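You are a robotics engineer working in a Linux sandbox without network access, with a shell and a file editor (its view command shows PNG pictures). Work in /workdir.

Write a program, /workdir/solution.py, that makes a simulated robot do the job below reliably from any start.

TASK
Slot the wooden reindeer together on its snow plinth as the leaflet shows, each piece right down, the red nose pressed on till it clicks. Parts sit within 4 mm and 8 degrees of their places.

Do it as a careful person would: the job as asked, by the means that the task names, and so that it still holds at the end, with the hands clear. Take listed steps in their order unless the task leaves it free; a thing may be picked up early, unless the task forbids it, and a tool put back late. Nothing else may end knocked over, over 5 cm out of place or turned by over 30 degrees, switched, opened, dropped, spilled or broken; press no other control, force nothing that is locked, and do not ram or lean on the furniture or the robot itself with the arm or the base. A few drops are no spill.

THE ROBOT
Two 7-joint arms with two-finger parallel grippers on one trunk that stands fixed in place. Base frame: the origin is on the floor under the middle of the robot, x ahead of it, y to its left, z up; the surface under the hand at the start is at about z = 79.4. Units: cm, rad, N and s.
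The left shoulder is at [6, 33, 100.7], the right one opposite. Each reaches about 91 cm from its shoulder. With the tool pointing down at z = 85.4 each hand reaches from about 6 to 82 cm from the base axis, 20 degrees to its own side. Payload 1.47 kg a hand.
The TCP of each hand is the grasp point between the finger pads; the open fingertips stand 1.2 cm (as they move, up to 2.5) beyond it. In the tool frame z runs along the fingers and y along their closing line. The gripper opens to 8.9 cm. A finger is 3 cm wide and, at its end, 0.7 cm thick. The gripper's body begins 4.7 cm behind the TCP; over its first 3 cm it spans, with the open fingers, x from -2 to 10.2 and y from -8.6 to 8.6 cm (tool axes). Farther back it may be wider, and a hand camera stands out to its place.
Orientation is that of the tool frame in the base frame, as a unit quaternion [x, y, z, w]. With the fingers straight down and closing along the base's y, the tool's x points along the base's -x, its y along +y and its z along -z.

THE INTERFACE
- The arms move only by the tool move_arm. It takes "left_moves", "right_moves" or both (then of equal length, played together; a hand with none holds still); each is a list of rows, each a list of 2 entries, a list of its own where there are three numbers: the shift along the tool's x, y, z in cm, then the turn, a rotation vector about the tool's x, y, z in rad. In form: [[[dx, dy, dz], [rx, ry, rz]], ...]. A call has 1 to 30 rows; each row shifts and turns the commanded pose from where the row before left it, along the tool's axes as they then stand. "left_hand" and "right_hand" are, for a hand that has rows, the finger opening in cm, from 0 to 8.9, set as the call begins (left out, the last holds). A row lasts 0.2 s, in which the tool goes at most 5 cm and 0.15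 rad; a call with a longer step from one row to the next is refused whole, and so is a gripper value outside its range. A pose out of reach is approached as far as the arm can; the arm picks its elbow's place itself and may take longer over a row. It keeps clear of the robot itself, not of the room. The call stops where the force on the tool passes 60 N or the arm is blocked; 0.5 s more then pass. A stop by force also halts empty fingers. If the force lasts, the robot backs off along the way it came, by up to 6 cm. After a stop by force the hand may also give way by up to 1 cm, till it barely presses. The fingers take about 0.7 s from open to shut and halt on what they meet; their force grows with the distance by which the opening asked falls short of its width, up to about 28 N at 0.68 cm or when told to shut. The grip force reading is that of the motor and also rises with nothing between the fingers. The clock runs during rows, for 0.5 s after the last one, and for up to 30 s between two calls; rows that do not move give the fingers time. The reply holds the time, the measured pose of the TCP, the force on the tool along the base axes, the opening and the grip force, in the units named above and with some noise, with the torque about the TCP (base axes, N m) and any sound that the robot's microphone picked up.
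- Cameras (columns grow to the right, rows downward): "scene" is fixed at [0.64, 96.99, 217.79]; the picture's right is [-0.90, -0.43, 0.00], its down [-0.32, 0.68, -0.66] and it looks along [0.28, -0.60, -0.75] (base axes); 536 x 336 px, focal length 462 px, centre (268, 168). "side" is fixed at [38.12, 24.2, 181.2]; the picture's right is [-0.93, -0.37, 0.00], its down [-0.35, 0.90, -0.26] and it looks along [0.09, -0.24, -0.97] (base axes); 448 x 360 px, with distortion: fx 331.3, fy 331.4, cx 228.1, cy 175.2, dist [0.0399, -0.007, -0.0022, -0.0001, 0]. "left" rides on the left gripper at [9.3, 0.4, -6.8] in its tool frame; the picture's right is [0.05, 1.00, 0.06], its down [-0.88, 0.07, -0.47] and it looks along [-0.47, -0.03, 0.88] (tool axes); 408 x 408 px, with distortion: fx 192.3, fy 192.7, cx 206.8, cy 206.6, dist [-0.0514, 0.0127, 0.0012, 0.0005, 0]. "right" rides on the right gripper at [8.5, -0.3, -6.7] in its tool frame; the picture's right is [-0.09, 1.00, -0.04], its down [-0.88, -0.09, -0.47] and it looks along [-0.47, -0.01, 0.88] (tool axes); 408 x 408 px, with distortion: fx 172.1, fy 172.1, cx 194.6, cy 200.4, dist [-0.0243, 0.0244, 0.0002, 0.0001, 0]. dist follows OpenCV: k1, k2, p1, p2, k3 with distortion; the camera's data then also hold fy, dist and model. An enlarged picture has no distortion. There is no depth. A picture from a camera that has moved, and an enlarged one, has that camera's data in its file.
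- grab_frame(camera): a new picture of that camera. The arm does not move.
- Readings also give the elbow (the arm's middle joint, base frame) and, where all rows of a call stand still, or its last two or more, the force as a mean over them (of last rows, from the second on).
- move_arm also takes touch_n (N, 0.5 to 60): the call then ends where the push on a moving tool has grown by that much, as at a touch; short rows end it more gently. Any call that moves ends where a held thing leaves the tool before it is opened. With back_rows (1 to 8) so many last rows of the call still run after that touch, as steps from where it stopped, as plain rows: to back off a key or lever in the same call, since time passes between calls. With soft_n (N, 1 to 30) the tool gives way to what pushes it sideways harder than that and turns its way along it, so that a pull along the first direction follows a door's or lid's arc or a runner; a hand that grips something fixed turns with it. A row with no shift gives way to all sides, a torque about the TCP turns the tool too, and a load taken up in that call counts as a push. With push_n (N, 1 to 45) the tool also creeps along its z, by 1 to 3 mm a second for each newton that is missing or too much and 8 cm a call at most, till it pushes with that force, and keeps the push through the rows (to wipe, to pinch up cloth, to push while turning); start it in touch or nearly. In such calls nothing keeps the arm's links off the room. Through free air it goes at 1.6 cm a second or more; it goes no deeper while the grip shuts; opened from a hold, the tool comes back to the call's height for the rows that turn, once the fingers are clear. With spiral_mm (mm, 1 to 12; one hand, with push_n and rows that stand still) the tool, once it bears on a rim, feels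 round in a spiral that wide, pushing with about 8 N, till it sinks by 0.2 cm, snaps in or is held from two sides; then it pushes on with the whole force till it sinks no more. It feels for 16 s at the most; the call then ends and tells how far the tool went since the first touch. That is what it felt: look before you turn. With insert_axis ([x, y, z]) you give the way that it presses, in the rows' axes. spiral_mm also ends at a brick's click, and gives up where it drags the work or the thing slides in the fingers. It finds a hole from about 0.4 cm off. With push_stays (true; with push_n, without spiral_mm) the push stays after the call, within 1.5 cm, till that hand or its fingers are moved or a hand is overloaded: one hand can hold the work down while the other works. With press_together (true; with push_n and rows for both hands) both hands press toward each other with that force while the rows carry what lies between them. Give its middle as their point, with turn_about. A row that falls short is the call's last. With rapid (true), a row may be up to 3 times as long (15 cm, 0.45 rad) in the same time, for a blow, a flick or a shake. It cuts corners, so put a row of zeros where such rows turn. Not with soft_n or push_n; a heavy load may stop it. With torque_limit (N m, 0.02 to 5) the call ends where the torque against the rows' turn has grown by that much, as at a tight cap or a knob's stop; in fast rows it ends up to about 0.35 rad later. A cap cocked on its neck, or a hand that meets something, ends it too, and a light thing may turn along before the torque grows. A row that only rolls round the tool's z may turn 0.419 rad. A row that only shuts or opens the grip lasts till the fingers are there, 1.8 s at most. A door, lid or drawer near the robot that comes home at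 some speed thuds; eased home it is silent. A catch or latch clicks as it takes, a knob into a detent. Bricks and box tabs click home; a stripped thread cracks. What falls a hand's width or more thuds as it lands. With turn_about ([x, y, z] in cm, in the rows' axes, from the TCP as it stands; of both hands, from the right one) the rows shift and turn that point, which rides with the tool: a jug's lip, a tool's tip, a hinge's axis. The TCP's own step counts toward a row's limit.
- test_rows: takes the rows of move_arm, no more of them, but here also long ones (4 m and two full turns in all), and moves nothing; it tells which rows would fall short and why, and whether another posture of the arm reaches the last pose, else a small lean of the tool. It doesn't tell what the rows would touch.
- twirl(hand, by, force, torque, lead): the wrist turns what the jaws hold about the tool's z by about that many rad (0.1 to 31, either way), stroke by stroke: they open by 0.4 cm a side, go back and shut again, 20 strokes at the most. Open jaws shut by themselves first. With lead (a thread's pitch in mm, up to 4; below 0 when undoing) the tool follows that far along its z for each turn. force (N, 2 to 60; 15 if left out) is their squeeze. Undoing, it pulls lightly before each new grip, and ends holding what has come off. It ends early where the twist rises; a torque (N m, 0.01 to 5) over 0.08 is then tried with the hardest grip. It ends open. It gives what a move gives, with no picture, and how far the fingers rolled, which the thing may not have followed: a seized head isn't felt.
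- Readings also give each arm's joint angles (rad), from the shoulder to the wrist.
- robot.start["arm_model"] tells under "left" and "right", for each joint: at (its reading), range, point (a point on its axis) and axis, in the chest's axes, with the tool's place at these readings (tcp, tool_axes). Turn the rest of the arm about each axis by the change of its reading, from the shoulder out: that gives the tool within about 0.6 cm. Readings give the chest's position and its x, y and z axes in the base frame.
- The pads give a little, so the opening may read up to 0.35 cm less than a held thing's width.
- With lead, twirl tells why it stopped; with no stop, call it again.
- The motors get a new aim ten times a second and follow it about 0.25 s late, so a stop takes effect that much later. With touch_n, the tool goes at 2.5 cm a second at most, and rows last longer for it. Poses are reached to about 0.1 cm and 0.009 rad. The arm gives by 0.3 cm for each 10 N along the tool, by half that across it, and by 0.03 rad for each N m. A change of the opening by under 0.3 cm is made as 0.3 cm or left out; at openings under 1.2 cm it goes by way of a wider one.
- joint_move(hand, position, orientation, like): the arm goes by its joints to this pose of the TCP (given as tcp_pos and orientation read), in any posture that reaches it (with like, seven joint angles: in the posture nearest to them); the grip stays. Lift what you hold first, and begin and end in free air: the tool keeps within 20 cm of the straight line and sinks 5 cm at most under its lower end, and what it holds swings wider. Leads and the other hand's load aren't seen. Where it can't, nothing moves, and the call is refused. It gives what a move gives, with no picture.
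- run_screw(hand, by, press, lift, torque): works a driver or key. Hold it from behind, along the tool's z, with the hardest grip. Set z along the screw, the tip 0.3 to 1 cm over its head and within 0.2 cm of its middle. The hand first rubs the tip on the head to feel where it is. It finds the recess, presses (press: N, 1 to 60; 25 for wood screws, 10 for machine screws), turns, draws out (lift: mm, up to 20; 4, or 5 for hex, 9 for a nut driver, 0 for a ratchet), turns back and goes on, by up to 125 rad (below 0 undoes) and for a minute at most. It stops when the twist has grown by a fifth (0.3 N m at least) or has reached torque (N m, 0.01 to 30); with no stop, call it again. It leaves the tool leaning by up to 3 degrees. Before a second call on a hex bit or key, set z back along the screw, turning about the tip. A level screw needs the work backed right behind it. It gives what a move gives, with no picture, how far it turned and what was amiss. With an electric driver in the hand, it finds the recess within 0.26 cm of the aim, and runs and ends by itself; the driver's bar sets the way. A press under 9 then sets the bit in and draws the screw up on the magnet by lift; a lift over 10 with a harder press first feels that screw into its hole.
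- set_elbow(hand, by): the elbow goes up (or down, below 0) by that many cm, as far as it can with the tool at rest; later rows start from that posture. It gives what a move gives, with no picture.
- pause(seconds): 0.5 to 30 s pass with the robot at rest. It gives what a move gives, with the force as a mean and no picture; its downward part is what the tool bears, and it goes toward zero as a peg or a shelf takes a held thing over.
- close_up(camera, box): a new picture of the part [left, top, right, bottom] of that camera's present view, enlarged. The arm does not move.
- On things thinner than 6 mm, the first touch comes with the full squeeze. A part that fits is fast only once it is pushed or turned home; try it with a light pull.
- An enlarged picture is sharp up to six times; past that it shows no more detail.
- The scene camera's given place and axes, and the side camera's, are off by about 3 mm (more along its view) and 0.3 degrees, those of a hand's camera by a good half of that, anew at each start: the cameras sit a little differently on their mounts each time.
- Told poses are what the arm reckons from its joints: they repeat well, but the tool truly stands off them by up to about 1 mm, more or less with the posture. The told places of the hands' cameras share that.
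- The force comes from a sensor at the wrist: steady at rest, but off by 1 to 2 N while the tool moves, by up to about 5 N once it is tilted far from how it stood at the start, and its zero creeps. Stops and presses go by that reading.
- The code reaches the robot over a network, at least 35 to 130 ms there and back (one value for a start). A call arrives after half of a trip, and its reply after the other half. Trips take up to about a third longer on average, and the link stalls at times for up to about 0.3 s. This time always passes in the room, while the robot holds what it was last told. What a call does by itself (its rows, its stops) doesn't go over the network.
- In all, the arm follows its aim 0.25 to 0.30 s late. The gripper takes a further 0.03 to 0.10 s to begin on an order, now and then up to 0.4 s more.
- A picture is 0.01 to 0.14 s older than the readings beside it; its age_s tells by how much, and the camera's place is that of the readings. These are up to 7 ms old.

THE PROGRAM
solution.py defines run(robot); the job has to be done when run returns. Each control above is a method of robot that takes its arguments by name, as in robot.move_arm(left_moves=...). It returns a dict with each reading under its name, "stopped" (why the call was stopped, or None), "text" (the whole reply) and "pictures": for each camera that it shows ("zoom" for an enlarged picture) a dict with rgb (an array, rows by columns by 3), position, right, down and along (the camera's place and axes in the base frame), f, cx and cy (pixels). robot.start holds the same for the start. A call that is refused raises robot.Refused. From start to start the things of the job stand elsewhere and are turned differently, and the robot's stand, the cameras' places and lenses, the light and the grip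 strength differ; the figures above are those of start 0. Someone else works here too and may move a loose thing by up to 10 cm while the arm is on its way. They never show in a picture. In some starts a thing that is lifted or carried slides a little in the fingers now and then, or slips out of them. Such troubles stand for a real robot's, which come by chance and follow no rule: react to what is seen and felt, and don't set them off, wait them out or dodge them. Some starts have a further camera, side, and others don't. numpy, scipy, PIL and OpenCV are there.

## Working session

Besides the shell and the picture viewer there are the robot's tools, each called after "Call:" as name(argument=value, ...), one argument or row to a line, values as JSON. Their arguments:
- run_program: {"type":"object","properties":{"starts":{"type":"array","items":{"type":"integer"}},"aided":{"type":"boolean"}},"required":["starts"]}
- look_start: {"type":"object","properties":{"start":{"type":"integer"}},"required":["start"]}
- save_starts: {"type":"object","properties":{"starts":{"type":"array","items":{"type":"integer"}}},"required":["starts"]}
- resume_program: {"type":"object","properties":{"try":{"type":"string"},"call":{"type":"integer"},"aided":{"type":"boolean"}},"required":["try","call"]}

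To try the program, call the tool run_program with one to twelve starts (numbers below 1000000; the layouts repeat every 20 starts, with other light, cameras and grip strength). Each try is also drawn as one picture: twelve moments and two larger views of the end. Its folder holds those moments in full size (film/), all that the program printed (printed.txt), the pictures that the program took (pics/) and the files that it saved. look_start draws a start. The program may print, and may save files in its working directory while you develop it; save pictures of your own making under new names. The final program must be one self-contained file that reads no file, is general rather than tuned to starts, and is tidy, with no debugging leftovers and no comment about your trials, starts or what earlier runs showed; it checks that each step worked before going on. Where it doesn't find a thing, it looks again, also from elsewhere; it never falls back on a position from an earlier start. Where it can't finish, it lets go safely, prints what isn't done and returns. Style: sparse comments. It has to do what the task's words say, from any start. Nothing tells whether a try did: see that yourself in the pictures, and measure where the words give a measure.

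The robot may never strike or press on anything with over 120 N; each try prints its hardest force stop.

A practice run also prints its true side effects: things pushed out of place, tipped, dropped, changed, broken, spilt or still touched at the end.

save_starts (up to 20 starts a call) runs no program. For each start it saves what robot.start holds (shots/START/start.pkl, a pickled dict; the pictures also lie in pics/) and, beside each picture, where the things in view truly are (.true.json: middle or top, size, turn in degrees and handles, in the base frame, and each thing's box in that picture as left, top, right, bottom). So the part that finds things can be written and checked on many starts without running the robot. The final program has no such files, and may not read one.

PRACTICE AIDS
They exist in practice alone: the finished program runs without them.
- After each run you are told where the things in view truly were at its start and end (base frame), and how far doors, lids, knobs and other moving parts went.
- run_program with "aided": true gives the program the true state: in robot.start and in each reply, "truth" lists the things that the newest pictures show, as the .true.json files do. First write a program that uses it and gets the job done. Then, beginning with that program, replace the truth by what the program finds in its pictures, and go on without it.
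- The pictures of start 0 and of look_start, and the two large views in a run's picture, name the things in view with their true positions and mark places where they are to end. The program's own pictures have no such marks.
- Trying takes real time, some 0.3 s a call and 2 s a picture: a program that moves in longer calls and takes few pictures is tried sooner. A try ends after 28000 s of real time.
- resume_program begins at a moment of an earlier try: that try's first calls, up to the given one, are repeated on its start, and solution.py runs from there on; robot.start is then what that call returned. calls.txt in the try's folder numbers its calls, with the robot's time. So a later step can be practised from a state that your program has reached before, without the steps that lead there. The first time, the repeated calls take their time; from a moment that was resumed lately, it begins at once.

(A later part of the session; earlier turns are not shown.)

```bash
        height = max(self.cruise(arm, arm.T, middle, skyline), self.cruise(arm, middle, goal, skyline))
        start, end = (self.drawn_in(arm, raised(T, height)) if T[2, 3] < height else T for T in (arm.T, goal))
        q, final = (arm.chain.posture(T)[0] for T in (end, goal))
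        if q is None or final is None:
            note('travel: no posture', arm.side, goal[:3, 3], goal[:3, 2], height)  #D
            return False
        gaps = [self.gap(arm, p, [arm.other.q]) for p in [arm.q, *arm.chain.postures(start, end, 4), final]]
        if min(gaps) < min(1.0, gaps[0] - 1):
            note('crowded', arm.side)  #D
            self.make_way(arm)
        arm.watching = False
        if apart(start, arm.T)[0] > 0.3:
            self.go(arm, self.over(arm, arm.T, height), start)
        options = dict(opening=opening, rest=rest if end is goal else 0)
        straight = arm in self.held or np.abs(q - arm.q).max() < 2.2
        if not (straight and self.glide(arm, end, **options) or self.swing(arm, end, height, **options)):
            self.make_way(arm)
            if not (self.glide(arm, end, **options) or self.swing(arm, end, height + 5, **options)):
                note('travel failed', arm.side, arm.q, q)  #D
                return False
        for _ in range(2):
            # near full stretch the elbow has to be just right
            if final[3] < 1.1 and np.abs(q - arm.q).max() > 0.25:
                note('elbow', arm.side, arm.q, q)  #D
                arm.jump(end)
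                self.follow()
            if apart(arm.T, goal)[0] > 0.3 and self.go(arm, self.over(arm, goal, height), goal, step=3.0, rest=rest)['stopped']:
                break
            distance, angle = apart(arm.T, goal)
            if distance > 0.4: note('travel short', arm.side, distance, angle, arm.q, final)  #D
            if distance < 0.8 and angle < 0.15:
                return True
        return False

    @staticmethod
    def over(arm, T, height):
        """The pose through which a hand leaves or comes to T on its way at this height."""
        rise = np.clip(height - T[2, 3], 0, 7)
        return arm.chain.eased(shifted(T, UP * rise), 0.017 * rise, 69.5)

    def reach(self, arm, goal, opening=None):
        if not self.travel(arm, goal, opening, rest=2):
            raise Trouble('the %s hand did not get to where it was needed' % arm.side)

''')
sub('m_bench','''                return
        raise Trouble('the %s hand finds no place to look from' % arm.side)''','''                return True
        note('NO VIEW', arm.side)  #D
        return False''',
"        self.view_from(arm, points, [points.mean(0) + self.board.T[:3, :3] @ way for way in ways], others)","        eyes = [points.mean(0) + self.board.T[:3, :3] @ way for way in ways]\n        arm.watching = self.view_from(arm, points, eyes, others)")
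span('n_scout','    def lose','    def search','')
sub('n_scout',"[0.3, 0.3, 0.01, 0.01, 0.003, 0.05]) for part in found + [plinth]]","[0.3, 0.3, 0.01, 0.01, 0.003, 0.05]) for part in found]\n        knobs += [pose_knob([plinth], [0.1, 0.1, 0, 0, 0, 0.01])]",
'''        scan = Scan(part, evidence, self.things([part]), self.board, np.add(zone, [-6, 6, -6, 6]))
        yield [T for score, T in scan.standing() if score > 0.3], [0.5, 0.5, 0.1, 0.03, 0.01, 0.1]
        for poses in (scan.lying, scan.leaning) if fallen else ():
            yield [T for score, T in poses() if score > 0.2], [0.7, 0.7, 0.7, 0.2, 0.2, 0.2]
''','''        # the second scan also counts the pixels of the holders, behind which a small part can all but vanish
        scan, rescan = (Scan(part, evidence, self.things(but), self.board, np.add(zone, [-6, 6, -6, 6]))
                        for but in ([part], [part] + self.holders))
        upright, anyhow = [0.5, 0.5, 0.1, 0.03, 0.01, 0.1], [0.7, 0.7, 0.7, 0.2, 0.2, 0.2]
        yield [thing.T for thing, (u, v, _) in zip(self.holders, HOLDERS)
               if zone[0] < u < zone[1] and zone[2] < v < zone[3] and part.kind != 'body'], upright
        for poses in (scan.standing, rescan.standing):
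            yield [T for score, T in poses() if score > 0.3], upright
        for poses in (scan.lying, rescan.lying, scan.leaning) if fallen else ():
            yield [T for score, T in poses() if score > 0.2], anyhow
''',"best = (0.64, None)","best = (0.62 if part.kind == 'nose' else 0.7, None)",
'''                absent.add(part.kind)
            else: note(''','''                absent.add(part.kind)
            elif part.kind == 'nose':
                spot_hole(part, pictures)
            if part.T is not None: note(''',
'''            if any(part.T is not None for part in missing):
                return
        raise Trouble('the %s was not found' % kind)
''','''            self.disturbed = False
            if all(part.T is not None for part in missing):
                return
        if all(part.T is None for part in self.loose if part.kind == kind):
            raise Trouble('the %s was not found' % kind)

    def refind_plinth(self, pictures):
        """Looks for the plinth, with all that stands on it, round where it was."""
        whole, before = [self.plinth, *self.built], self.plinth.T
        u, v = apply(inverse(self.board.T), before[:3, 3])[:2] / self.stretch[0]
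        scan = Scan(self.plinth, [Evidence(picture, self.board) for picture in pictures], self.things(whole),
                    self.board, (u - 13, u + 13, v - 13, v + 13))
        best = (0.6, before)
        for T in [before] + [T for _, T in scan.standing()]:
            self.set_plinth(T if T[:3, 0] @ before[:3, 0] > 0 else T @ pose(R=rot(UP * np.pi)))
            merit = agreement(fit(pictures, [self.plinth], self.things(), [pose_knob(whole, [1, 1, 0, 0, 0, 0.1])],
                                  (1.0, 0.6, 0.3, 0.15)))
            best = max(best, (merit, self.plinth.T), key=lambda v: v[0])
        self.set_plinth(best[1])
        note('refind', best[0], six(before, best[1]), shot('refind', pictures, [self.plinth]))  #D

    def set_plinth(self, T):
        self.plinth.T = T
        for part, place in self.built.items():
            part.T = T @ place
''')
sub('p_build','''        for part, place in self.built.items():
            part.T = self.plinth.T @ place
''','''        self.set_plinth(self.plinth.T)
''')
sub('h_search',"face = {'saddle': self.red, 'tail': 0.5 - 0.5 * self.red, 'antlers': 0.5 + 0.3 * self.wood}.get(kind, self.wood)",
"face = {'saddle': self.red, 'tail': 0.5 - 0.5 * self.red, 'antlers': 0.5 + 0.3 * self.wood,\n                'plinth': self.light}.get(kind, self.wood)",
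"        self.wood = ramp(red + yellow","        self.light = ramp(light, 0.15, 0.4)\n        self.wood = ramp(red + yellow")
open('src/h_search.py','a').write('''def turn_hole(nose, way):
    """Turns the nose about its middle so that its hole opens this way."""
    nose.T = pose(nose.middle, pointing(-way, np.cross(way, [0.3, 1.0, 0.1]))) @ pose(-UP * NOSE_FLAT * nose.stretch[1])


def spot_hole(nose, pictures):
    """Turns the nose to where the pictures show its hole, a round patch with little red in it. True if they do."""
    ways, angles = spiral(3000), np.arange(12) * np.pi / 6
    a = unit(np.cross(ways, [0.3, 1.0, 0.1]))
    ring = a[:, None] * np.cos(angles)[:, None] + np.cross(ways, a)[:, None] * np.sin(angles)[:, None]
    patch = np.concatenate([0.8 * ways[:, None] + radius * ring for radius in (0.12, 0.25, 0.35)], 1)
    rim = 0.7 * ways[:, None] + 0.62 * ring
    scores, weights = np.zeros(len(ways)), np.full(len(ways), 0.1)
    for picture in pictures:
        sight = unit(picture.T[:3, 3] - nose.middle)
        redness = picture.smooth[..., 0] - picture.smooth[..., 1]
        inner, outer = (sample(redness, picture.project(nose.middle + v * nose.stretch[0])) for v in (patch, rim))
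        shown = in_sight(picture, (nose.middle + rim[:, ::3] * nose.stretch[0]).reshape(-1, 3), [])
        weight = ramp(ways @ sight, 0.3, 0.6) * shown.reshape(len(ways), -1).all(1)
        scores += weight * np.clip(1 - (inner.mean(1) + 4) / (np.percentile(outer, 30, axis=1) + 4), 0, 1)
        weights += weight
    scores /= weights
    note('hole', scores.max(), ways[scores.argmax()], np.degrees(np.arccos(-ways[scores.argmax(), 2])), off(nose))  #D
    if scores.max() > 0.35:
        turn_hole(nose, unit(np.maximum(scores - 0.85 * scores.max(), 0) @ ways))
    return scores.max() > 0.35


''')
sub('e_model','''        z, angle = np.linspace(-0.99, 0.99, 80), np.arange(80) * 2.39996
        self.ways = np.c_[np.sqrt(1 - z * z) * np.cos(angle), np.sqrt(1 - z * z) * np.sin(angle), z]
''','''        self.ways = spiral(80)
''')
open('src/a_head.py','a').write('''def spiral(count):
    """Directions spread evenly all round."""
    z, angle = np.linspace(-1, 1, count + 2)[1:-1], np.arange(count) * 2.39996
    return np.c_[np.sqrt(1 - z * z) * np.cos(angle), np.sqrt(1 - z * z) * np.sin(angle), z]


''')
E
python3 e2.py && ./mk.sh && python3 -m pyflakes solution.py 2>&1 | head
```

```text
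python3.13: No module named pyflakes
```

```bash
cd /workdir && wc -l src/* && cat mk.sh && cat src/a_head.py src/c_pic.py src/b_arm.py
```

```text
    92 src/a_head.py
   190 src/b_arm.py
    44 src/c_pic.py
    33 src/d_shapes.py
   249 src/e_model.py
    45 src/f_plinth.py
   168 src/g_fit.py
   192 src/h_search.py
   113 src/k_grasp.py
   249 src/m_bench.py
   168 src/n_scout.py
   289 src/o_hand.py
   319 src/p_build.py
  2151 total
#!/bin/bash
# ./mk.sh final -> tidy file; ./mk.sh [extra files] -> with debug lines
cd /workdir
if [ "$1" = final ]; then cat src/a_head.py src/c_pic.py src/b_arm.py $(ls src/[d-z]_*.py) | grep -v '#D$' > solution.py
else cat src/a_head.py src/c_pic.py src/b_arm.py $(ls src/[d-z]_*.py) dev.py "$@" > solution.py; fi
python3 -m py_compile solution.py
"""Slots the wooden reindeer together on its plinth, in the leaflet's order."""
import heapq
import re
from collections import namedtuple
from contextlib import suppress
from itertools import compress, islice, product

import cv2
import numpy as np
from scipy.ndimage import gaussian_filter1d
from scipy.spatial.distance import cdist
from scipy.spatial.transform import Rotation

UP, NONE = np.array([0.0, 0.0, 1.0]), np.zeros(3)
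OPEN = 8.9
STILL = [[0.0, 0.0, 0.0], [0.0, 0.0, 0.0]]
CANT = 0.035  # how far the fingers may tilt a part that stands in its holder
STAND_OFF, TAKE_OVER = 14.0, 2.6  # distance and opening of a hand that is about to take a part from the other
TRIES = 8


class Trouble(Exception):
    """A step could not be done."""


class Lost(Trouble):
    """A part is not where it was thought to be."""


# ---------------------------------------------------------------- poses

def unit(v):
    v = np.asarray(v, float)
    return v / np.maximum(np.linalg.norm(v, axis=-1, keepdims=True), 1e-12)


def rot(vector):
    return cv2.Rodrigues(np.asarray(vector, float))[0]


def rotvec(R):
    return Rotation.from_matrix(R[:3, :3]).as_rotvec()


def pose(p=(0, 0, 0), R=None):
    T = np.eye(4)
    T[:3, 3] = p
    if R is not None:
        T[:3, :3] = R
    return T


def inverse(T):
    return np.linalg.inv(T)


def apply(T, points):
    return np.asarray(points, float) @ T[:3, :3].T + T[:3, 3]


def shifted(T, by):
    return pose(T[:3, 3] + by, T[:3, :3])


def raised(T, height):
    return shifted(T, UP * max(0.0, height - T[2, 3]))


def between(A, B, share):
    return pose(A[:3, 3] + share * (B[:3, 3] - A[:3, 3]), A[:3, :3] @ rot(share * rotvec(inverse(A) @ B)))


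def apart(A, B):
    return np.linalg.norm(A[:3, 3] - B[:3, 3]), np.linalg.norm(rotvec(inverse(A) @ B))


def pointing(z, x_hint):
    z = unit(z)
    x = unit(x_hint - z * (x_hint @ z))
    return np.column_stack([x, np.cross(z, x), z])


def heading(angle):
    return np.array([np.cos(angle), np.sin(angle), 0.0])


def spiral(count):
    """Directions spread evenly all round."""
    z, angle = np.linspace(-1, 1, count + 2)[1:-1], np.arange(count) * 2.39996
    return np.c_[np.sqrt(1 - z * z) * np.cos(angle), np.sqrt(1 - z * z) * np.sin(angle), z]


# ---------------------------------------------------------------- pictures

def camera_pose(data):
    return pose(data['position'], pointing(np.array(data['along']), np.array(data['right'])))


class Picture:
    """An undistorted picture and where it was taken from."""

    def __init__(self, data, arm=None):
        self.f, self.centre = data['f'], np.array([data['cx'], data['cy']]) - 0.5
        self.rgb = np.ascontiguousarray(data['rgb'], np.uint8)
        if data.get('dist') is not None:
            K = np.array([[self.f, 0, self.centre[0]], [0, self.f, self.centre[1]], [0, 0, 1]])
            lens = K.copy()
            lens[1, 1] = data.get('fy', self.f)
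            self.rgb = cv2.undistort(self.rgb, lens, np.array(data['dist'], float), None, K)
        self.size = np.array(self.rgb.shape[1::-1])
        self.smooth = cv2.GaussianBlur(self.rgb.astype(np.float32), (0, 0), 0.6)
        self.told, self.offset = camera_pose(data), np.zeros(3)
        self.arm = arm
        self.hands = [(a.T.copy(), a.width) for a in (arm, arm.other)] if arm else []

    @property
    def T(self):
        return shifted(self.told @ self.arm.correction if self.arm else self.told, self.offset)

    def project(self, points):
        T = self.T
        seen = (points - T[:3, 3]) @ T[:3, :3]
        return seen[..., :2] / np.maximum(seen[..., 2:], 0.5) * self.f + self.centre

    def rays(self, pixels):
        pixels = (np.asarray(pixels, float) - self.centre) / self.f
        return np.concatenate([pixels, np.ones_like(pixels[..., :1])], -1) @ self.T[:3, :3].T

    def on_level(self, pixels, z):
        rays, eye = self.rays(pixels), self.T[:3, 3]
        return eye + rays * (z - eye[2]) / np.minimum(rays[..., 2:], -1e-3)

    def inside(self, pixels, border=0):
        return ((pixels >= border) & (pixels <= self.size - 1 - border)).all(-1)


# ---------------------------------------------------------------- arms

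class Chain:
    """Kinematics of one arm, used to choose postures."""

    def __init__(self, start, side):
        model = start['arm_model'][side]
        self.chest = pose(start['chest position'], np.array(start['chest axes']).T)
        self.at, self.range = np.array(model['at']), np.array(model['range'])
        self.points, self.axes = np.array(model['point']), unit(model['axis'])
        axes = np.array(model['tool_axes'])
        self.tool = pose(model['tcp'], pointing(axes[2], axes[0]))
        self.out = 1 if side == 'left' else -1
        self.shoulder = apply(self.chest, self.points[0])

    def forward(self, q):
        T, points, axes = self.chest, [], []
        for point, axis, angle in zip(self.points, self.axes, q - self.at):
            points.append(apply(T, point))
            axes.append(T[:3, :3] @ axis)
            R = rot(axis * angle)
            T = T @ pose(point - R @ point, R)
        return T @ self.tool, np.array(points), np.array(axes)

    def solve(self, goal, q, swing):
        """Joint angles near q that reach goal with the elbow swung outward by about `swing`."""
        for _ in range(40):
            T, points, axes = self.forward(q)
            error = np.r_[(goal[:3, 3] - T[:3, 3]) / 30, rotvec(goal @ inverse(T)),
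                          0.3 * (-self.out * np.sin(swing) - axes[3, 2])]
            if np.abs(error).max() < 5e-4:
                return q
            J = np.zeros((7, 7))
            J[:3], J[3:6] = np.cross(axes, T[:3, 3] - points).T / 30, axes.T
            J[6, :3] = 0.3 * np.cross(axes[:3], axes[3])[:, 2]
            step = J.T @ np.linalg.solve(J @ J.T + 2e-4 * np.eye(7), error)
            q = q + step * min(1.0, 0.4 / np.abs(step).max())
        return None

    def posture(self, goal):
        """The most comfortable posture for goal and its cost, or (None, inf)."""
        wrist = goal[:3, 3] - 25 * goal[:3, 2] - self.shoulder
        inward = -self.out * np.arctan2(wrist[1], wrist[0])
        best = (None, np.inf)
        if np.linalg.norm(wrist) > 72.5:
            return best
        for bend in ((-0.5, 1.4), (-1.9, 1.0), (1.2, 1.0))[:1 if goal[2, 2] < -0.85 else 3]:
            seed = np.array([inward - 0.9, 0.6, 1.0, 1.8, *bend, 0.0])
            seed[6] = -self.out * rotvec(inverse(self.forward(seed)[0]) @ goal)[2]
            for swing in (0.45, 0.8, 0.1):
                q = self.solve(goal, seed, swing)
                if q is None:
                    continue
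                q[::2] = (q[::2] + np.pi) % (2 * np.pi) - np.pi
                margin = np.minimum(q - self.range[:, 0], self.range[:, 1] - q)
                margin[3] = min(2.9 - q[3], q[3] - 0.55)
                cost = 0.3 * abs(swing - 0.45) + 3 * (np.clip(0.5 - margin, 0, None) ** 2).sum() \
                    + max(0.0, 0.5 - abs(q[5]))
                if margin.min() > 0.1 and cost < best[1]:
                    best = (q, cost)
                if best[1] < 0.2:
                    return best
        return best

    def eased(self, T, most, reach=71.0):
        """T, with the fingers leaning outward by up to `most` where the arm would be at full stretch."""
        wrist = T[:3, 3] - 25 * T[:3, 2] - self.shoulder
        lean = np.clip((np.linalg.norm(wrist) - reach) / 25, 0, most)
        return pose(T[:3, 3], rot(lean * unit(np.cross(T[:3, 2], wrist))) @ T[:3, :3])

    def postures(self, start, goal, count):
        found = (self.posture(between(start, goal, share))[0] for share in np.linspace(0, 1, count + 1)[1:])
        return [q for q in found if q is not None]

    def spheres(self, q):
        """The forearm and the hand as spheres: middles and radii."""
        T, points, _ = self.forward(q)
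        wrist = T[:3, 3] - 23 * T[:3, 2]
        middles = np.vstack([np.linspace(points[3], points[4], 7), wrist,
                             apply(T, [[0, 0, -14], [0, 0, -6], [9.5, 0, -8], [0, 0, 0]])])
        return middles, np.r_[np.full(9, 5.5), 7.0, 3.5, 3.5]


class Arm:
    def __init__(self, robot, side):
        self.robot, self.side = robot, side
        self.chain = Chain(robot.start, side)
        self.out = self.chain.out
        self.other, self.busy, self.watching, self.clicks = None, False, False, 0
        self.read(robot.start)
        self.lens = robot.start['pictures'][side]
        self.mount = inverse(self.T) @ camera_pose(self.lens)
        self.correction = np.eye(4)

    def read(self, reply):
        key = self.side + '_'
        self.T = pose(reply[key + 'tcp_pos'], Rotation.from_quat(reply[key + 'orientation']).as_matrix())
        self.force = np.array(reply[key + 'force'], float)
        self.torque = np.array(reply[key + 'wrist_torque'], float)
        self.width = reply[key + 'gripper_width']
        self.q = np.array(reply[key + 'joint angles'], float)

    def call(self, control, **arguments):
        reply = getattr(self.robot, control)(**arguments)
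        self.read(reply)
        self.other.read(reply)
        self.clicks += bool(re.search('heard:.*(snap|click)', reply['text']))
        heard(self, control, arguments, reply)  #D
        return reply

    def rows_to(self, goals, step, turn):
        rows, T = [], self.T
        for goal in goals:
            way, twist = goal[:3, 3] - T[:3, 3], rotvec(inverse(T) @ goal)
            n = max(1, int(np.ceil(max(np.linalg.norm(way) / step, np.linalg.norm(twist) / turn))))
            for i in range(n):
                R = T[:3, :3] @ rot(twist * i / n)
                rows.append([(R.T @ way / n).tolist(), (twist / n).tolist()])
            T = goal
        return rows

    def play(self, rows, opening=None, **options):
        if opening is not None:
            options[self.side + '_hand'] = float(opening)
        for i in range(0, len(rows), 30):
            reply = self.call('move_arm', **{self.side + '_moves': rows[i:i + 30]}, **options)
            if reply['stopped']:
                break
        return reply

    def move(self, *goals, step=4.0, turn=0.13, rest=0, **options):
        return self.play(self.rows_to(goals, step, turn) + [STILL] * rest, **options)

    def grip(self, opening):
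        return self.play([STILL] * 2, opening)

    def push(self, home, force, **options):
        """Presses on with this force and stays over `home`, from which the load bends the arm away."""
        back = (0.8 * (home[:3, 3] - self.T[:3, 3]) + 0.01 * self.force) * [1, 1, 0]
        self.play([[(back @ self.T[:3, :3]).tolist(), STILL[1]]] + [STILL] * 3, push_n=force, **options)

    def halfway(self, start, goal):
        """The pose between two, turned the way round that the wrist can go."""
        middle, q = between(start, goal, 0.5), self.chain.posture(goal)[0]
        if q is not None and abs(q[6] - self.q[6]) > 1.5:
            facing = self.chain.forward((q + self.q) / 2)[0][:3, 0]
            middle[:3, :3] = pointing(start[:3, 2] + goal[:3, 2], facing)
        return middle

    def reaches(self, *goals):
        reply = self.robot.test_rows(**{self.side + '_moves': self.rows_to(goals, 100, 3.2)})
        if 'short' in reply['text']: note('test', self.side, reply['text'][:330])  #D
        return 'short' not in reply['text']

    def jump(self, goal):
        """Goes to goal by the joints, in a comfortable posture. Tells whether it got there."""
        q = self.chain.posture(goal)[0]
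        if q is None:
            return False
        try:
            self.call('joint_move', hand=self.side, position=goal[:3, 3].tolist(), like=q.tolist(),
                      orientation=Rotation.from_matrix(goal[:3, :3]).as_quat().tolist())
        except self.robot.Refused:
            note('refused', sys.exc_info()[1])  #D
            return False
        return apart(self.T, goal)[0] < 1.0

    @property
    def eye(self):
        return self.T @ self.mount @ self.correction

    def look(self, points=None, margin=0.0):
        """A picture from this hand's camera, enlarged to the given points."""
        if points is None:
            data = self.robot.grab_frame(camera=self.side)['pictures'][self.side]
        else:
            seen = apply(inverse(self.eye), points)
            depth = np.maximum(seen[:, 2:], 1.0)
            pixels = seen[:, :2] / depth * self.lens['f'] + [self.lens['cx'], self.lens['cy']]
            size = np.array(self.lens['rgb'].shape[1::-1])
            low, high = np.clip(pixels.min(0), 0, size), np.clip(pixels.max(0), 0, size)
            half = (high - low).max() / 2 + margin * self.lens['f'] / depth.mean()
            half = np.clip(half, size.min() / 12, size.min() / 2 - 2)
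            middle = np.clip((low + high) / 2, half, size - half)
            box = [int(round(v)) for v in (*(middle - half), *(middle + half))]
            data = self.robot.close_up(camera=self.side, box=box)['pictures']['zoom']
        return keep(Picture(data, self))  #D
        return Picture(data, self)
```

```bash
cd /workdir && cat src/m_bench.py
```

```text
# ---------------------------------------------------------------- getting about

class Bench:
    """What is known of the workplace, and how the hands get about in it."""

    def __init__(self, robot):
        NOW['b'] = self  #D
        self.robot = robot
        self.left, self.right = self.arms = Arm(robot, 'left'), Arm(robot, 'right')
        self.left.other, self.right.other = self.right, self.left
        self.stretch = np.ones(2)
        plates = make_plates()
        self.board = Thing('board', plates['board'], self.stretch)
        self.plinth = Thing('plinth', plates['plinth'], self.stretch)
        self.parts = [Thing(kind, plates[kind], self.stretch) for kind in SEARCH_ORDER]
        self.holders, self.last_seen, self.disturbed = [], {}, False
        self.built = {}  # part: its pose on the plinth, in the order of the steps
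        self.held = {}  # arm: part and grasp

    @property
    def level(self):
        return self.board.T[2, 3]

    @property
    def carried(self):
        return [part for part, _ in self.held.values()]

    @property
    def loose(self):
        return [part for part in self.parts if part not in [*self.built, *self.carried]]

    def things(self, but=()):
        return [t for t in [self.plinth] + self.holders + self.parts if t.T is not None and t not in but]

    def leaflet(self):
        u, high = (v.ravel() for v in np.meshgrid(np.arange(-38, 39, 1.5), np.arange(0, 30, 1.5)))
        return self.board.at(np.c_[u, 12.5 + 0.5 * high, high])

    def floor(self, points):
        """The height of the table, the board or the plinth under the points."""
        u, v, _ = (apply(inverse(self.board.T), points) / self.stretch[0]).T
        off_board = (u < BOARD[0]) | (u > BOARD[1]) | (v < BOARD[2]) | (v > BOARD[3])
        u, v, _ = (apply(inverse(self.plinth.T), points) / self.stretch[0] / self.plinth.plate.high).T
        return self.level + self.stretch[1] * (PLINTH_HIGH * (np.hypot(u, v) < 1) - BOARD_THICK * off_board)

    def obstacles(self, but=()):
        """Points on all that a hand could meet. What a part may lie on is given a little low, to be come near."""
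        low = np.vstack([self.board.cloud(), self.plinth.cloud()] + [thing.cloud() for thing in self.holders])
        parts = [part.cloud() for part in self.parts if part.T is not None and part not in but]
        peg = self.board.at(PEG + np.array(list(product((-0.25, 0.25), (-0.25, 0.25), (0, -0.5)))))
        return np.vstack([self.leaflet(), low - 0.17 * UP, peg] + parts)

    def above_floor(self, T, opening):
        points = apply(T, hand_points(opening))
        return (points[:, 2] - self.floor(points)).min()

    def cells(self, points):
        return tuple(np.clip(np.round(apply(inverse(self.board.T), points)[:, :2]).astype(int) + 80, 0, 159).T)

    def skyline(self):
        """Heights to stay above, cm by cm. Loose parts get a wide berth, since someone may move them."""
        total = np.full((160, 160), self.level + 12 * any(part.T is None for part in self.parts), np.float32)
        for things, berth in (([], 1), (self.things(self.carried), 3), (self.things([*self.carried, *self.built]), 9)):
            points = np.vstack([thing.cloud() for thing in things]) if things else self.leaflet()
            heights = np.zeros_like(total)
            np.maximum.at(heights, self.cells(points), points[:, 2])
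            disc = cv2.getStructuringElement(cv2.MORPH_ELLIPSE, (2 * berth + 1,) * 2)
            total = np.maximum(total, cv2.dilate(heights, disc))
        return total

    def cruise(self, arm, start, goal, skyline):
        """The height of the TCP at which the hand and its load clear everything between two poses."""
        if arm in self.held:
            points = np.vstack([hand_points(arm.width), apply(inverse(arm.T), self.held[arm][0].outline())])
        else:
            points = np.vstack([hand_points(0.0), hand_points(OPEN)])
        distance, angle = apart(start, goal)
        height = 0.0
        for share in np.linspace(0, 1, 1 + int(np.ceil(distance / 2 + angle / 0.15))):
            T = between(start, goal, share)
            places = apply(T, points)
            height = max(height, (skyline[self.cells(places)] - places[:, 2]).max() + T[2, 3])
        return height + 2.0

    def go(self, arm, *goals, step=4.0, **options):
        """A straight move that keeps track of the load, and is gentler with one."""
        reply = arm.move(*goals, step=min(step, 2.5) if arm in self.held else step, **options)
        self.follow()
        return reply

    def follow(self):
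        for arm, (part, grasp) in list(self.held.items()):
            part.T = arm.T @ inverse(grasp.hand)
            if 0.3 < arm.width < grasp.width - 0.6:
                arm.grip(0.0)
            if arm.width <= 0.3:
                del self.held[arm]
                raise self.lost(part, 'slipped out of the fingers')

    def lose(self, part):
        if part.T is not None:
            self.last_seen[part.kind], part.T, self.disturbed = part.middle, None, True

    def lost(self, part, why):
        note('LOST', part.kind, why, apply(inverse(self.board.T), part.middle))  #D
        self.lose(part)
        return Lost('the %s %s' % (part.kind, why))

    def gap(self, arm, q, others):
        """The least distance between this arm and the other one in any of its given postures."""
        a, radii = arm.chain.spheres(q)
        return min((np.linalg.norm(a[:, None] - b, axis=2) - radii[:, None] - radii).min()
                   for b, _ in map(arm.other.chain.spheres, others))

    def effort(self, arm, T, lift, cant=CANT):
        """How awkward a pose and the lift from it are; infinite where the forearm would not keep off things."""
        q, cost = arm.chain.posture(arm.chain.eased(T, cant))
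        if q is None:
            return np.inf
        middles = arm.chain.spheres(q)[0][:8]
        if middles[:, 2].min() < self.level + 9 or cdist(middles, self.obstacles(self.carried)[::5]).min() < 7.5:
            return np.inf
        return (cost + arm.chain.posture(arm.chain.eased(shifted(T, UP * lift), cant))[1]) / 2

    def park(self, arm):
        facing = pointing(-UP, heading(np.pi + 0.7 * arm.out))
        return self.travel(arm, pose([36, 36 * arm.out, self.level + 27], facing))

    def drawn_in(self, arm, T):
        """T, or the nearest pose that is in reach."""
        inward = unit((arm.chain.shoulder - T[:3, 3]) * [1, 1, 0])
        poses = [arm.chain.eased(shifted(T, inward * back), 0.25, 68.5) for back in range(0, 20, 3)]
        return next((T for T in poses if arm.chain.posture(T)[0] is not None), T)

    def glide(self, arm, goal, **options):
        goals = [arm.halfway(arm.T, goal), goal]
        if arm.reaches(*goals):
            self.go(arm, *goals, **options)
        return apart(arm.T, goal)[0] < 1 and apart(arm.T, goal)[1] < 0.1

    def swing(self, arm, goal, height, **options):
        """Crosses by the joints, with room to sag on the way."""
        first, last = (self.drawn_in(arm, raised(T, height + 5)) for T in (arm.T, goal))
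        if apart(arm.T, first)[0] > 0.3:
            self.go(arm, first)
        there = arm.jump(last)
        self.follow()
        return there and self.glide(arm, goal, **options)

    def make_way(self, arm):
        """Sends the other hand aside, unless it is at work."""
        if not arm.other.busy:
            was_busy, arm.busy = arm.busy, True
            self.park(arm.other)
            arm.busy = was_busy

    def travel(self, arm, goal, opening=None, rest=0):
        """Up, across and down to goal. Tells whether the hand got there."""
        skyline, middle = self.skyline(), arm.halfway(arm.T, goal)
        height = max(self.cruise(arm, arm.T, middle, skyline), self.cruise(arm, middle, goal, skyline))
        start, end = (self.drawn_in(arm, raised(T, height)) if T[2, 3] < height else T for T in (arm.T, goal))
        q, final = (arm.chain.posture(T)[0] for T in (end, goal))
        if q is None or final is None:
            note('travel: no posture', arm.side, goal[:3, 3], goal[:3, 2], height)  #D
            return False
        gaps = [self.gap(arm, p, [arm.other.q]) for p in [arm.q, *arm.chain.postures(start, end, 4), final]]
        if min(gaps) < min(1.0, gaps[0] - 1):
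            note('crowded', arm.side)  #D
            self.make_way(arm)
        arm.watching = False
        if apart(start, arm.T)[0] > 0.3:
            self.go(arm, self.over(arm, arm.T, height), start)
        options = dict(opening=opening, rest=rest if end is goal else 0)
        straight = arm in self.held or np.abs(q - arm.q).max() < 2.2
        if not (straight and self.glide(arm, end, **options) or self.swing(arm, end, height, **options)):
            self.make_way(arm)
            if not (self.glide(arm, end, **options) or self.swing(arm, end, height + 5, **options)):
                note('travel failed', arm.side, arm.q, q)  #D
                return False
        for _ in range(2):
            # near full stretch the elbow has to be just right
            if final[3] < 1.1 and np.abs(q - arm.q).max() > 0.25:
                note('elbow', arm.side, arm.q, q)  #D
                arm.jump(end)
                self.follow()
            if apart(arm.T, goal)[0] > 0.3 and self.go(arm, self.over(arm, goal, height), goal, step=3.0, rest=rest)['stopped']:
                break
            distance, angle = apart(arm.T, goal)
            if distance > 0.4: note('travel short', arm.side, distance, angle, arm.q, final)  #D
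            if distance < 0.8 and angle < 0.15:
                return True
        return False

    @staticmethod
    def over(arm, T, height):
        """The pose through which a hand leaves or comes to T on its way at this height."""
        rise = np.clip(height - T[2, 3], 0, 7)
        return arm.chain.eased(shifted(T, UP * rise), 0.017 * rise, 69.5)

    def reach(self, arm, goal, opening=None):
        if not self.travel(arm, goal, opening, rest=2):
            raise Trouble('the %s hand did not get to where it was needed' % arm.side)

    def vantage(self, arm, points, eye, skyline, others=()):
        """A tool pose that has the camera at eye and the points in view, or None."""
        sight, best = unit(points.mean(0) - eye), (np.inf, None)
        limit = 0.94 * min(arm.lens['rgb'].shape[:2]) / 2 / arm.lens['f']
        for turn in (0.0, 0.5, -0.4, 1.0, -0.8, 1.5):
            upright = pointing(-UP, heading(np.pi + arm.out * turn))
            axis = upright @ unit([-0.35, 0, 1])
            swing = unit(np.cross(axis, sight)) * np.arccos(np.clip(axis @ sight, -1, 1))
            for share in (0.0, 0.35, 0.7, 1.0):
                R = rot(swing * share) @ upright
                T = pose(eye - R @ arm.mount[:3, 3], R)
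                seen = apply(inverse(T @ arm.mount), points)
                lost = (np.abs(seen[:, :2]).max(1) > limit * seen[:, 2]) | hand_hides(T, OPEN, eye, points)
                cost = 6 * lost.mean() + 0.15 * abs(turn) + 0.1 * share
                if lost.mean() > 0.25 or cost + 0.1 > best[0] or T[2, 3] < self.cruise(arm, T, T, skyline):
                    continue
                q, effort = arm.chain.posture(T)
                if cost + effort < best[0] and (not others or self.gap(arm, q, others) > 3):
                    best = (cost + effort, T)
        return best[1]

    def view_from(self, arm, points, eyes, others=()):
        """Brings the camera to the first of the eyes that it can take."""
        skyline = self.skyline()
        for eye in eyes:
            T = self.vantage(arm, points, eye, skyline, others)
            if T is not None and self.travel(arm, T, OPEN, rest=2):
                note('view', arm.side, [e is eye for e in eyes].index(True), apply(inverse(self.board.T), eye), T[:3, 2], arm.q)  #D
                return True
        note('NO VIEW', arm.side)  #D
        return False

    def look_from(self, arm, points, eye):
        """A picture from a place in the board's axes, or from as near to it as is comfortable."""
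        eye, easy = self.board.at(eye), arm.chain.shoulder * [0, 0.6, 0] + [34, 0, self.level + 36]
        self.view_from(arm, points, [eye + share * (easy - eye) for share in (0.0, 0.2, 0.45, 0.7, 1.0)])
        return arm.look(points, 0.8)

    def watch(self, arm, points, others=(), sides=(0.8, 1.0, 0.6, 0.35)):
        """Sets this hand's camera low and aslant to the reindeer, to see the points."""
        ways = [far * np.array([-arm.out * np.sin(side) * np.cos(high), -np.cos(side) * np.cos(high), np.sin(high)])
                for high in (0.35, 0.5, 0.65, 0.8) for side in sides for far in (27, 32)]
        eyes = [points.mean(0) + self.board.T[:3, :3] @ way for way in ways]
        arm.watching = self.view_from(arm, points, eyes, others)
```

```bash
cd /workdir && cat src/o_hand.py
```

```text
# ---------------------------------------------------------------- choosing grasps

# goal: which way round the part is to sit, or None where it is only taken up.
Plan = namedtuple('Plan', 'arm grasp goal')


def cheapest(candidates):
    """Yields (cost, item) in rising order. Each item gives its cost term by term, so poor ones take little time."""
    heap = [(0.0, i, item, terms) for i, (item, terms) in enumerate(candidates)]
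    while heap:
        cost, i, item, terms = heapq.heappop(heap)
        term = next(terms, None)
        if term is None:
            yield cost, item
        elif term < np.inf:
            heapq.heappush(heap, (cost + term, i, item, terms))


def first(ranked):
    return next((item for _, item in ranked), None)


class Planner:
    """Rates the grasps of one part by room and reach, where it is and where it is to go."""

    def __init__(self, bench, part, seats):
        self.bench, self.part, self.seats = bench, part, seats
        self.others, self.own, self.known = bench.obstacles([part]), part.cloud(), {}
        self.grasps = grasps_of(part)

    def once(self, key, function, *arguments):
            self.known[key] = function(*arguments)

    def effort(self, arm, T, lift, grain):
        key = (arm, grain, *np.round(T[:3, 3] / grain), *np.round(T[:3, :3].ravel() * 12 / grain))
        return self.once(key, self.bench.effort, arm, T, lift)

    def pick_cost(self, T, grasp):
        if self.bench.above_floor(T, grasp.width) < -0.05 or hand_clearance(T, grasp.wide, self.own) < 0.12:
            return np.inf
        free = room(T, grasp.wide, way_in(T), self.others)
        return 1.5 * max(0, 0.6 - free) if free > 0.15 else np.inf

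    def put_cost(self, T, grasp):
        free = min(room(T, grasp.loose, way, self.others) for way in (UP, -T[:3, 2]))
        return 1.5 * max(0, 0.45 - free) if free > 0.12 and self.bench.above_floor(T, grasp.width) > 0.1 else np.inf

    def terms(self, arm, grasp, goal, picks):
        yield grasp.cost
        stations = []
        if picks:
            T = self.part.T @ grasp.hand
            stations.append((T, 2.5, self.pick_cost))
            yield 0.03 * max(0, 10 - arm.out * T[1, 3])
        if goal is not None:
            T = self.seats(grasp)[goal] @ grasp.hand
            stations.append((T, 8.0, self.put_cost))
            yield 0.5 * (1 + T[2, 2]) + 0.15 * apart(stations[0][0], T)[1] if T[2, 2] < 0.1 else np.inf
        rough = sum(self.effort(arm, T, lift, 4.0) for T, lift, _ in stations)
        yield rough
        for T, _, cost in stations:
            yield self.once(T.tobytes(), cost, T, grasp)
        yield sum(self.effort(arm, T, lift, 0.01) for T, lift, _ in stations) - rough

    def plans(self, grasps, arms, picks=True, puts=True):
        goals = range(1 + (self.part.kind != 'body')) if puts else [None]
        return cheapest((Plan(*choice), self.terms(*choice, picks)) for choice in product(arms, grasps, goals))

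    def direct(self):
        return first(self.plans([grasp for grasp in self.grasps if grasp.by != 'edges'], self.bench.arms))

    def meeting(self, giver, taker):
        """A pose of the part in which both hands hold it with ease, leaning toward each other."""
        bench, skyline = self.bench, self.once('skyline', self.bench.skyline)
        a, b = giver.grasp.hand, taker.grasp.hand
        wedge = pose((a[:3, 3] + b[:3, 3]) / 2, pointing(a[:3, 2] + b[:3, 2], a[:3, 2]))
        turns = sorted(product((0.0, 0.3, -0.3), (-0.3, 0.1, -0.7), (0.0, 0.5, -0.5)), key=np.linalg.norm)
        for turn in turns[:14]:
            R = rot(turn) @ pointing(-UP, heading(-giver.arm.out * np.pi / 2))
            T = pose(bench.board.at(CLEARING), R) @ inverse(wedge)
            hands = [(giver.arm, T @ a), (taker.arm, T @ b)]
            cloud = apply(T @ inverse(self.part.T), self.own)
            lift = max((skyline[bench.cells(cloud)] + 2 - cloud[:, 2]).max(),
                       *(bench.cruise(arm, H, H, skyline) - H[2, 3] for arm, H in hands))
            hands.append((taker.arm, T @ b @ pose(-UP * STAND_OFF)))
            if all(bench.effort(arm, shifted(H, UP * lift), 3.0) < 0.7 for arm, H in hands):
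                return shifted(T, UP * lift)
        return None

    def passing(self):
        """Plans for a hand that takes the part up and for the one that takes it over, and where the two meet."""
        best, tried = (np.inf, None), 0
        if not self.grasps:
            return None
        pads = np.array([apply(g.hand, [(x, y * g.loose, fingertip(g.width)) for x in (-PAD, 0, PAD)
                                        for y in (-0.5, 0.5)]) for g in self.grasps])
        aheads = np.array([g.hand[:3, 2] for g in self.grasps])
        for cost, taker in self.plans(face_grasps(self.part), self.bench.arms, picks=False):
            if cost + self.grasps[0].cost > best[0] - 0.6 or tried > 40:
                break
            T = taker.grasp.hand
            x, _, z = np.moveaxis(apply(inverse(T), pads), 2, 0)
            clear = ((np.abs(x) > PAD + 0.4) | (z > 2.9)).all(1) & (np.abs(aheads @ T[:3, 2] + 0.3) < 0.6)
            givers = self.plans(compress(self.grasps, clear), [taker.arm.other], puts=False)
            for more, giver in islice(givers, 30):
                if cost + more > best[0] - 0.1:
                    break
                points = apply(giver.grasp.hand, hand_points(giver.grasp.loose, 5))
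                if room(T, TAKE_OVER, -T[:3, 2], points) > 0.3:
                    meeting, tried = self.meeting(giver, taker), tried + 1
                    if meeting is not None:
                        best = (cost + more, (giver, taker, meeting))
                    break
        note('passing', best[0], tried)  #D
        return best[1]


# ---------------------------------------------------------------- handling parts

class Handler(Scout):
    def hold(self, arm, part, grasp):
        self.held[arm] = (part, grasp._replace(hand=inverse(part.T) @ arm.T))

    def close_on(self, arm, grasp, hand, way):
        """Grips, if the fingers got to where they were sent. On a miss they open and draw back."""
        if (arm.T[:3, 3] - hand[:3, 3]) @ way < 0.35:
            arm.grip(0.0)
        note('grip', arm.width, grasp.width, arm.force, arm.T[:3, 3] - hand[:3, 3])  #D
        if abs(arm.width - grasp.width) < (0.3 if grasp.by == 'faces' else 0.55):
            return True
        arm.grip(grasp.wide)
        arm.move(shifted(arm.T, way * 7), step=1.5)
        return False

    def pick(self, part, plan):
        """Takes the part, if it is still where it was seen."""
        arm, grasp = plan.arm, plan.grasp
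        hand = part.T @ grasp.hand
        way = way_in(hand)
        note('pick', part.kind, arm.side, grasp.by, grasp.cost, 'tip', apply(grasp.hand, [0, 0, 2.5]), grasp.hand[:3, 1], grasp.hand[:3, 2], 'z', hand[:3, 2])  #D
        over = np.clip(part.outline()[:, 2].max() - hand_lowest(hand, grasp.wide), 0, 5) + 2.5
        self.reach(arm, arm.chain.eased(shifted(hand, way * over), 0.15), grasp.wide)
        if not self.confirm(part, [arm.look(part.outline(), 1.0)]):
            raise self.lost(part, 'has been moved')
        self.settle(part)
        hand = arm.chain.eased(part.T @ grasp.hand, CANT)
        if grasp.by == 'edges':
            # feel for what the part lies on; the fingertips reach farther as they close
            sink = (fingertip(grasp.width) - fingertip(grasp.wide)) * -hand[2, 2]
            arm.move(shifted(hand, way * 1.2), step=1.0)
            arm.move(shifted(hand, -way * (sink + 0.45)), step=0.2, touch_n=3)
            arm.move(shifted(arm.T, way * (sink + 0.06)))
        else:
            arm.move(shifted(hand, way * (over - 1.5)), hand, step=0.5, touch_n=4)
        if not self.close_on(arm, grasp, hand, way):
            raise self.lost(part, 'was missed by the fingers')
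        if grasp.by != 'edges':
            part.T = arm.T @ inverse(grasp.hand)
        self.hold(arm, part, grasp)
        self.go(arm, shifted(arm.T, UP * 2.5), step=0.7)

    def release(self, arm, back=5.0):
        """Opens a little and draws the fingers back."""
        arm.grip(self.held.pop(arm)[1].loose)
        self.go(arm, shifted(arm.T, -back * arm.T[:3, 2]), step=1.2, rest=2)

    def fit_piece(self, part, pictures, frame, spread, nudges, knobs=()):
        """Fits a part, starting again from nudged poses while the pictures disagree. True if they agree."""
        before, best = part.T, (0.0, part.T)
        for shift, turn in [(NONE, NONE)] + nudges:
            moved = pose(frame[:3, 3] + shift, rot(turn) @ frame[:3, :3])
            part.T = moved @ inverse(frame) @ before
            traces = fit(pictures, [part], self.things(), [pose_knob([part], spread, moved), *knobs],
                         (0.6, 0.4, 0.25, 0.12, 0.07))
            merit = agreement(traces, least=35)
            if merit > best[0] + 0.05:
                best = (merit, part.T)
                info = (shift, turn, [(t.count, round(float(agreement([t])), 2)) for t in traces])  #D
            if merit > 0.8:
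                break
        part.T = best[1] if best[0] > 0.55 else before
        note('  piece', part.kind, shot('piece', pictures, [part]), best[0], six(before, part.T), *(info if best[0] else ()), off(part))  #D
        return best[0] > 0.55

    def fit_load(self, arm, pictures, knobs=()):
        """Measures how a part sits in the fingers, in which it may have slid or swung."""
        self.follow()
        part, grasp = self.held[arm]
        frame, axes = arm.T @ pose(UP * 1.5), [arm.T[:3, 1], part.T[:3, 1]]
        angles = (0, 0.2, -0.2, 0.45, -0.45, 0.75, -0.75)
        if grasp.by == 'ball':
            frame, spread, nudges = pose(part.middle), [0.3, 0.3, 0.3, 0, 0, 0], [(-0.6 * UP, NONE)]
        elif grasp.by == 'faces':
            spread = [0.4, 0.06, 0.4, 0, 0.1, 0]
            nudges = [(-UP * sag, axes[0] * angle) for angle in angles for sag in (0, 0.7, 1.4)][1:]
        else:
            spread = [0.4, 0.15, 0.4, 0.08, 0.15, 0.08]
            nudges = [(NONE, axis * angle) for angle in angles[1:] for axis in axes]
        seen = self.fit_piece(part, pictures, frame, spread, nudges, knobs)
        self.hold(arm, part, grasp)
        return seen

    def pass_over(self, part, giver, taker, meeting):
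        """One hand takes the part up as it lies, and the other takes it from that hand by its faces."""
        self.pick(part, giver)
        self.reach(giver.arm, meeting @ self.held[giver.arm][1].hand)
        giver.arm.busy = True
        arm, grasp = taker.arm, taker.grasp
        note('take', arm.side, 'tip', apply(grasp.hand, [0, 0, 2.5]), grasp.hand[:3, 2], apply(inverse(self.board.T), part.middle), giver.arm.T[:3, 2])  #D
        ahead = apply(inverse(part.T @ grasp.hand), part.outline())
        over = fingertip(0) + 2.0 - ahead[np.abs(ahead[:, 0]) < 4, 2].min()
        self.reach(arm, part.T @ grasp.hand @ pose(-UP * STAND_OFF), TAKE_OVER)
        for back in (over + 3, over):
            self.go(arm, part.T @ grasp.hand @ pose(-UP * back), step=2.0, rest=2)
            pictures = [hand.look(part.outline(), 1.0) for hand in (arm, giver.arm)]
            if not self.fit_load(giver.arm, pictures, [place_knob(pictures[1], 0.15)]):
                raise Trouble('the %s was not seen in the fingers' % part.kind)
        hand = part.T @ grasp.hand
        self.go(arm, hand @ pose(-UP * (over - 1)), hand, step=0.5, touch_n=4)
        if not self.close_on(arm, grasp._replace(wide=TAKE_OVER), hand, -hand[:3, 2]):
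            raise Trouble('the %s could not be taken over' % part.kind)
        self.held[arm] = (part, grasp)
        giver.arm.busy, arm.busy = False, True
        self.release(giver.arm, 10.0)

    def find_hole(self, arm):
        """Shows the nose to both cameras from several sides, until its hole is seen."""
        part, grasp = self.held[arm]
        for lean, side in ((None, 0), (1.15, -1), (0.0, -1), (0.8, 1)):
            if side and not self.show(arm, lean, side):
                continue
            pictures = [hand.look(part.outline(), 0.8) for hand in (arm, arm.other)[:1 + abs(side)]]
            seen = self.fit_load(arm, pictures, [place_knob(picture, 0.15) for picture in pictures[1:]])
            if seen and spot_hole(part, pictures):
                break
        else:
            # a hole that shows from no side lies under a pad
            turn_hole(part, arm.T[:3, 1])
        self.hold(arm, part, grasp)

    def show(self, arm, lean, side):
        """Leans the hand toward the other one's camera, with its own camera on the near or the far side."""
        ways = [heading(-arm.out * angle) for angle in (1.9, 1.5, 2.3, 1.1)]
        poses = [pose(self.board.at(CLEARING + 26 * UP), rot(lean * np.cross(way, UP)) @ pointing(-UP, side * way))
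                 for way in ways]
        best = int(np.argmin([self.effort(arm, T, 3.0) + 0.1 * i for i, T in enumerate(poses)]))
        if not self.travel(arm, poses[best]):
            return False
        part = self.held[arm][0]
        eyes = [part.middle + far * ways[best] + high * UP for high in (0, 4, 9) for far in (22, 28)]
        return self.view_from(arm.other, part.outline(), eyes, [arm.q])

    def resting_place(self, arm):
        """A pose of the hand that rests its load on a free spot, as nearly upright (or flat) as the hand allows."""
        part, grasp = self.held[arm]
        up = -grasp.hand[1, :3] * np.sign(grasp.hand[1, 2]) if grasp.by == 'edges' else grasp.hand[2, :3]
        own, others = apply(inverse(arm.T), part.cloud()), self.obstacles([part])
        standing = others[others[:, 2] > self.level + 0.1][::2]

        def terms(T, cost):
            yield cost
            cloud = apply(T, own)
            free = np.ptp(self.floor(cloud)) == 0 and cdist(cloud[::4], standing).min() > 1.5
            yield 0.0 if free and self.above_floor(T, grasp.width) > -0.05 else np.inf
            yield 0.0 if room(T, grasp.loose, UP, standing) > 0.5 else np.inf
            yield self.effort(arm, T, 4.0)

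        candidates, tilt = [], np.arccos(np.clip(-up[2], -1, 1))
        for lean in np.r_[tilt, np.arange(0, tilt, 0.15)]:
            axis = rot(lean * unit(np.cross(-UP, up))) @ -UP
            for yaw, aside in product(np.arange(12) * np.pi / 6, (0, -6, 6, 12)):
                R = rot(UP * yaw) @ pointing(axis, np.cross(axis, [0.1, 1, 0.1])).T
                cloud = own @ R.T
                T = pose(self.board.at(CLEARING + [aside, 0, 0]) - [*cloud[:, :2].mean(0), cloud[:, 2].min()], R)
                candidates.append((T, terms(T, 2 * (tilt - lean) + 0.02 * abs(aside) + 0.1 * apart(arm.T, T)[1])))
        return first(cheapest(candidates))

    def put_down(self, arm):
        part, T = self.held[arm][0], self.resting_place(arm)
        note('put down', part.kind, None if T is None else ((T @ inverse(self.held[arm][1].hand))[:3, 2], T[:3, 2]))  #D
        if T is None or not self.travel(arm, shifted(T, 2 * UP)):
            T = shifted(arm.T, UP * (self.level - part.outline()[:, 2].min()))
        self.go(arm, shifted(T, -UP), step=0.2, touch_n=2.5)
        self.release(arm)
        self.lose(part)
```

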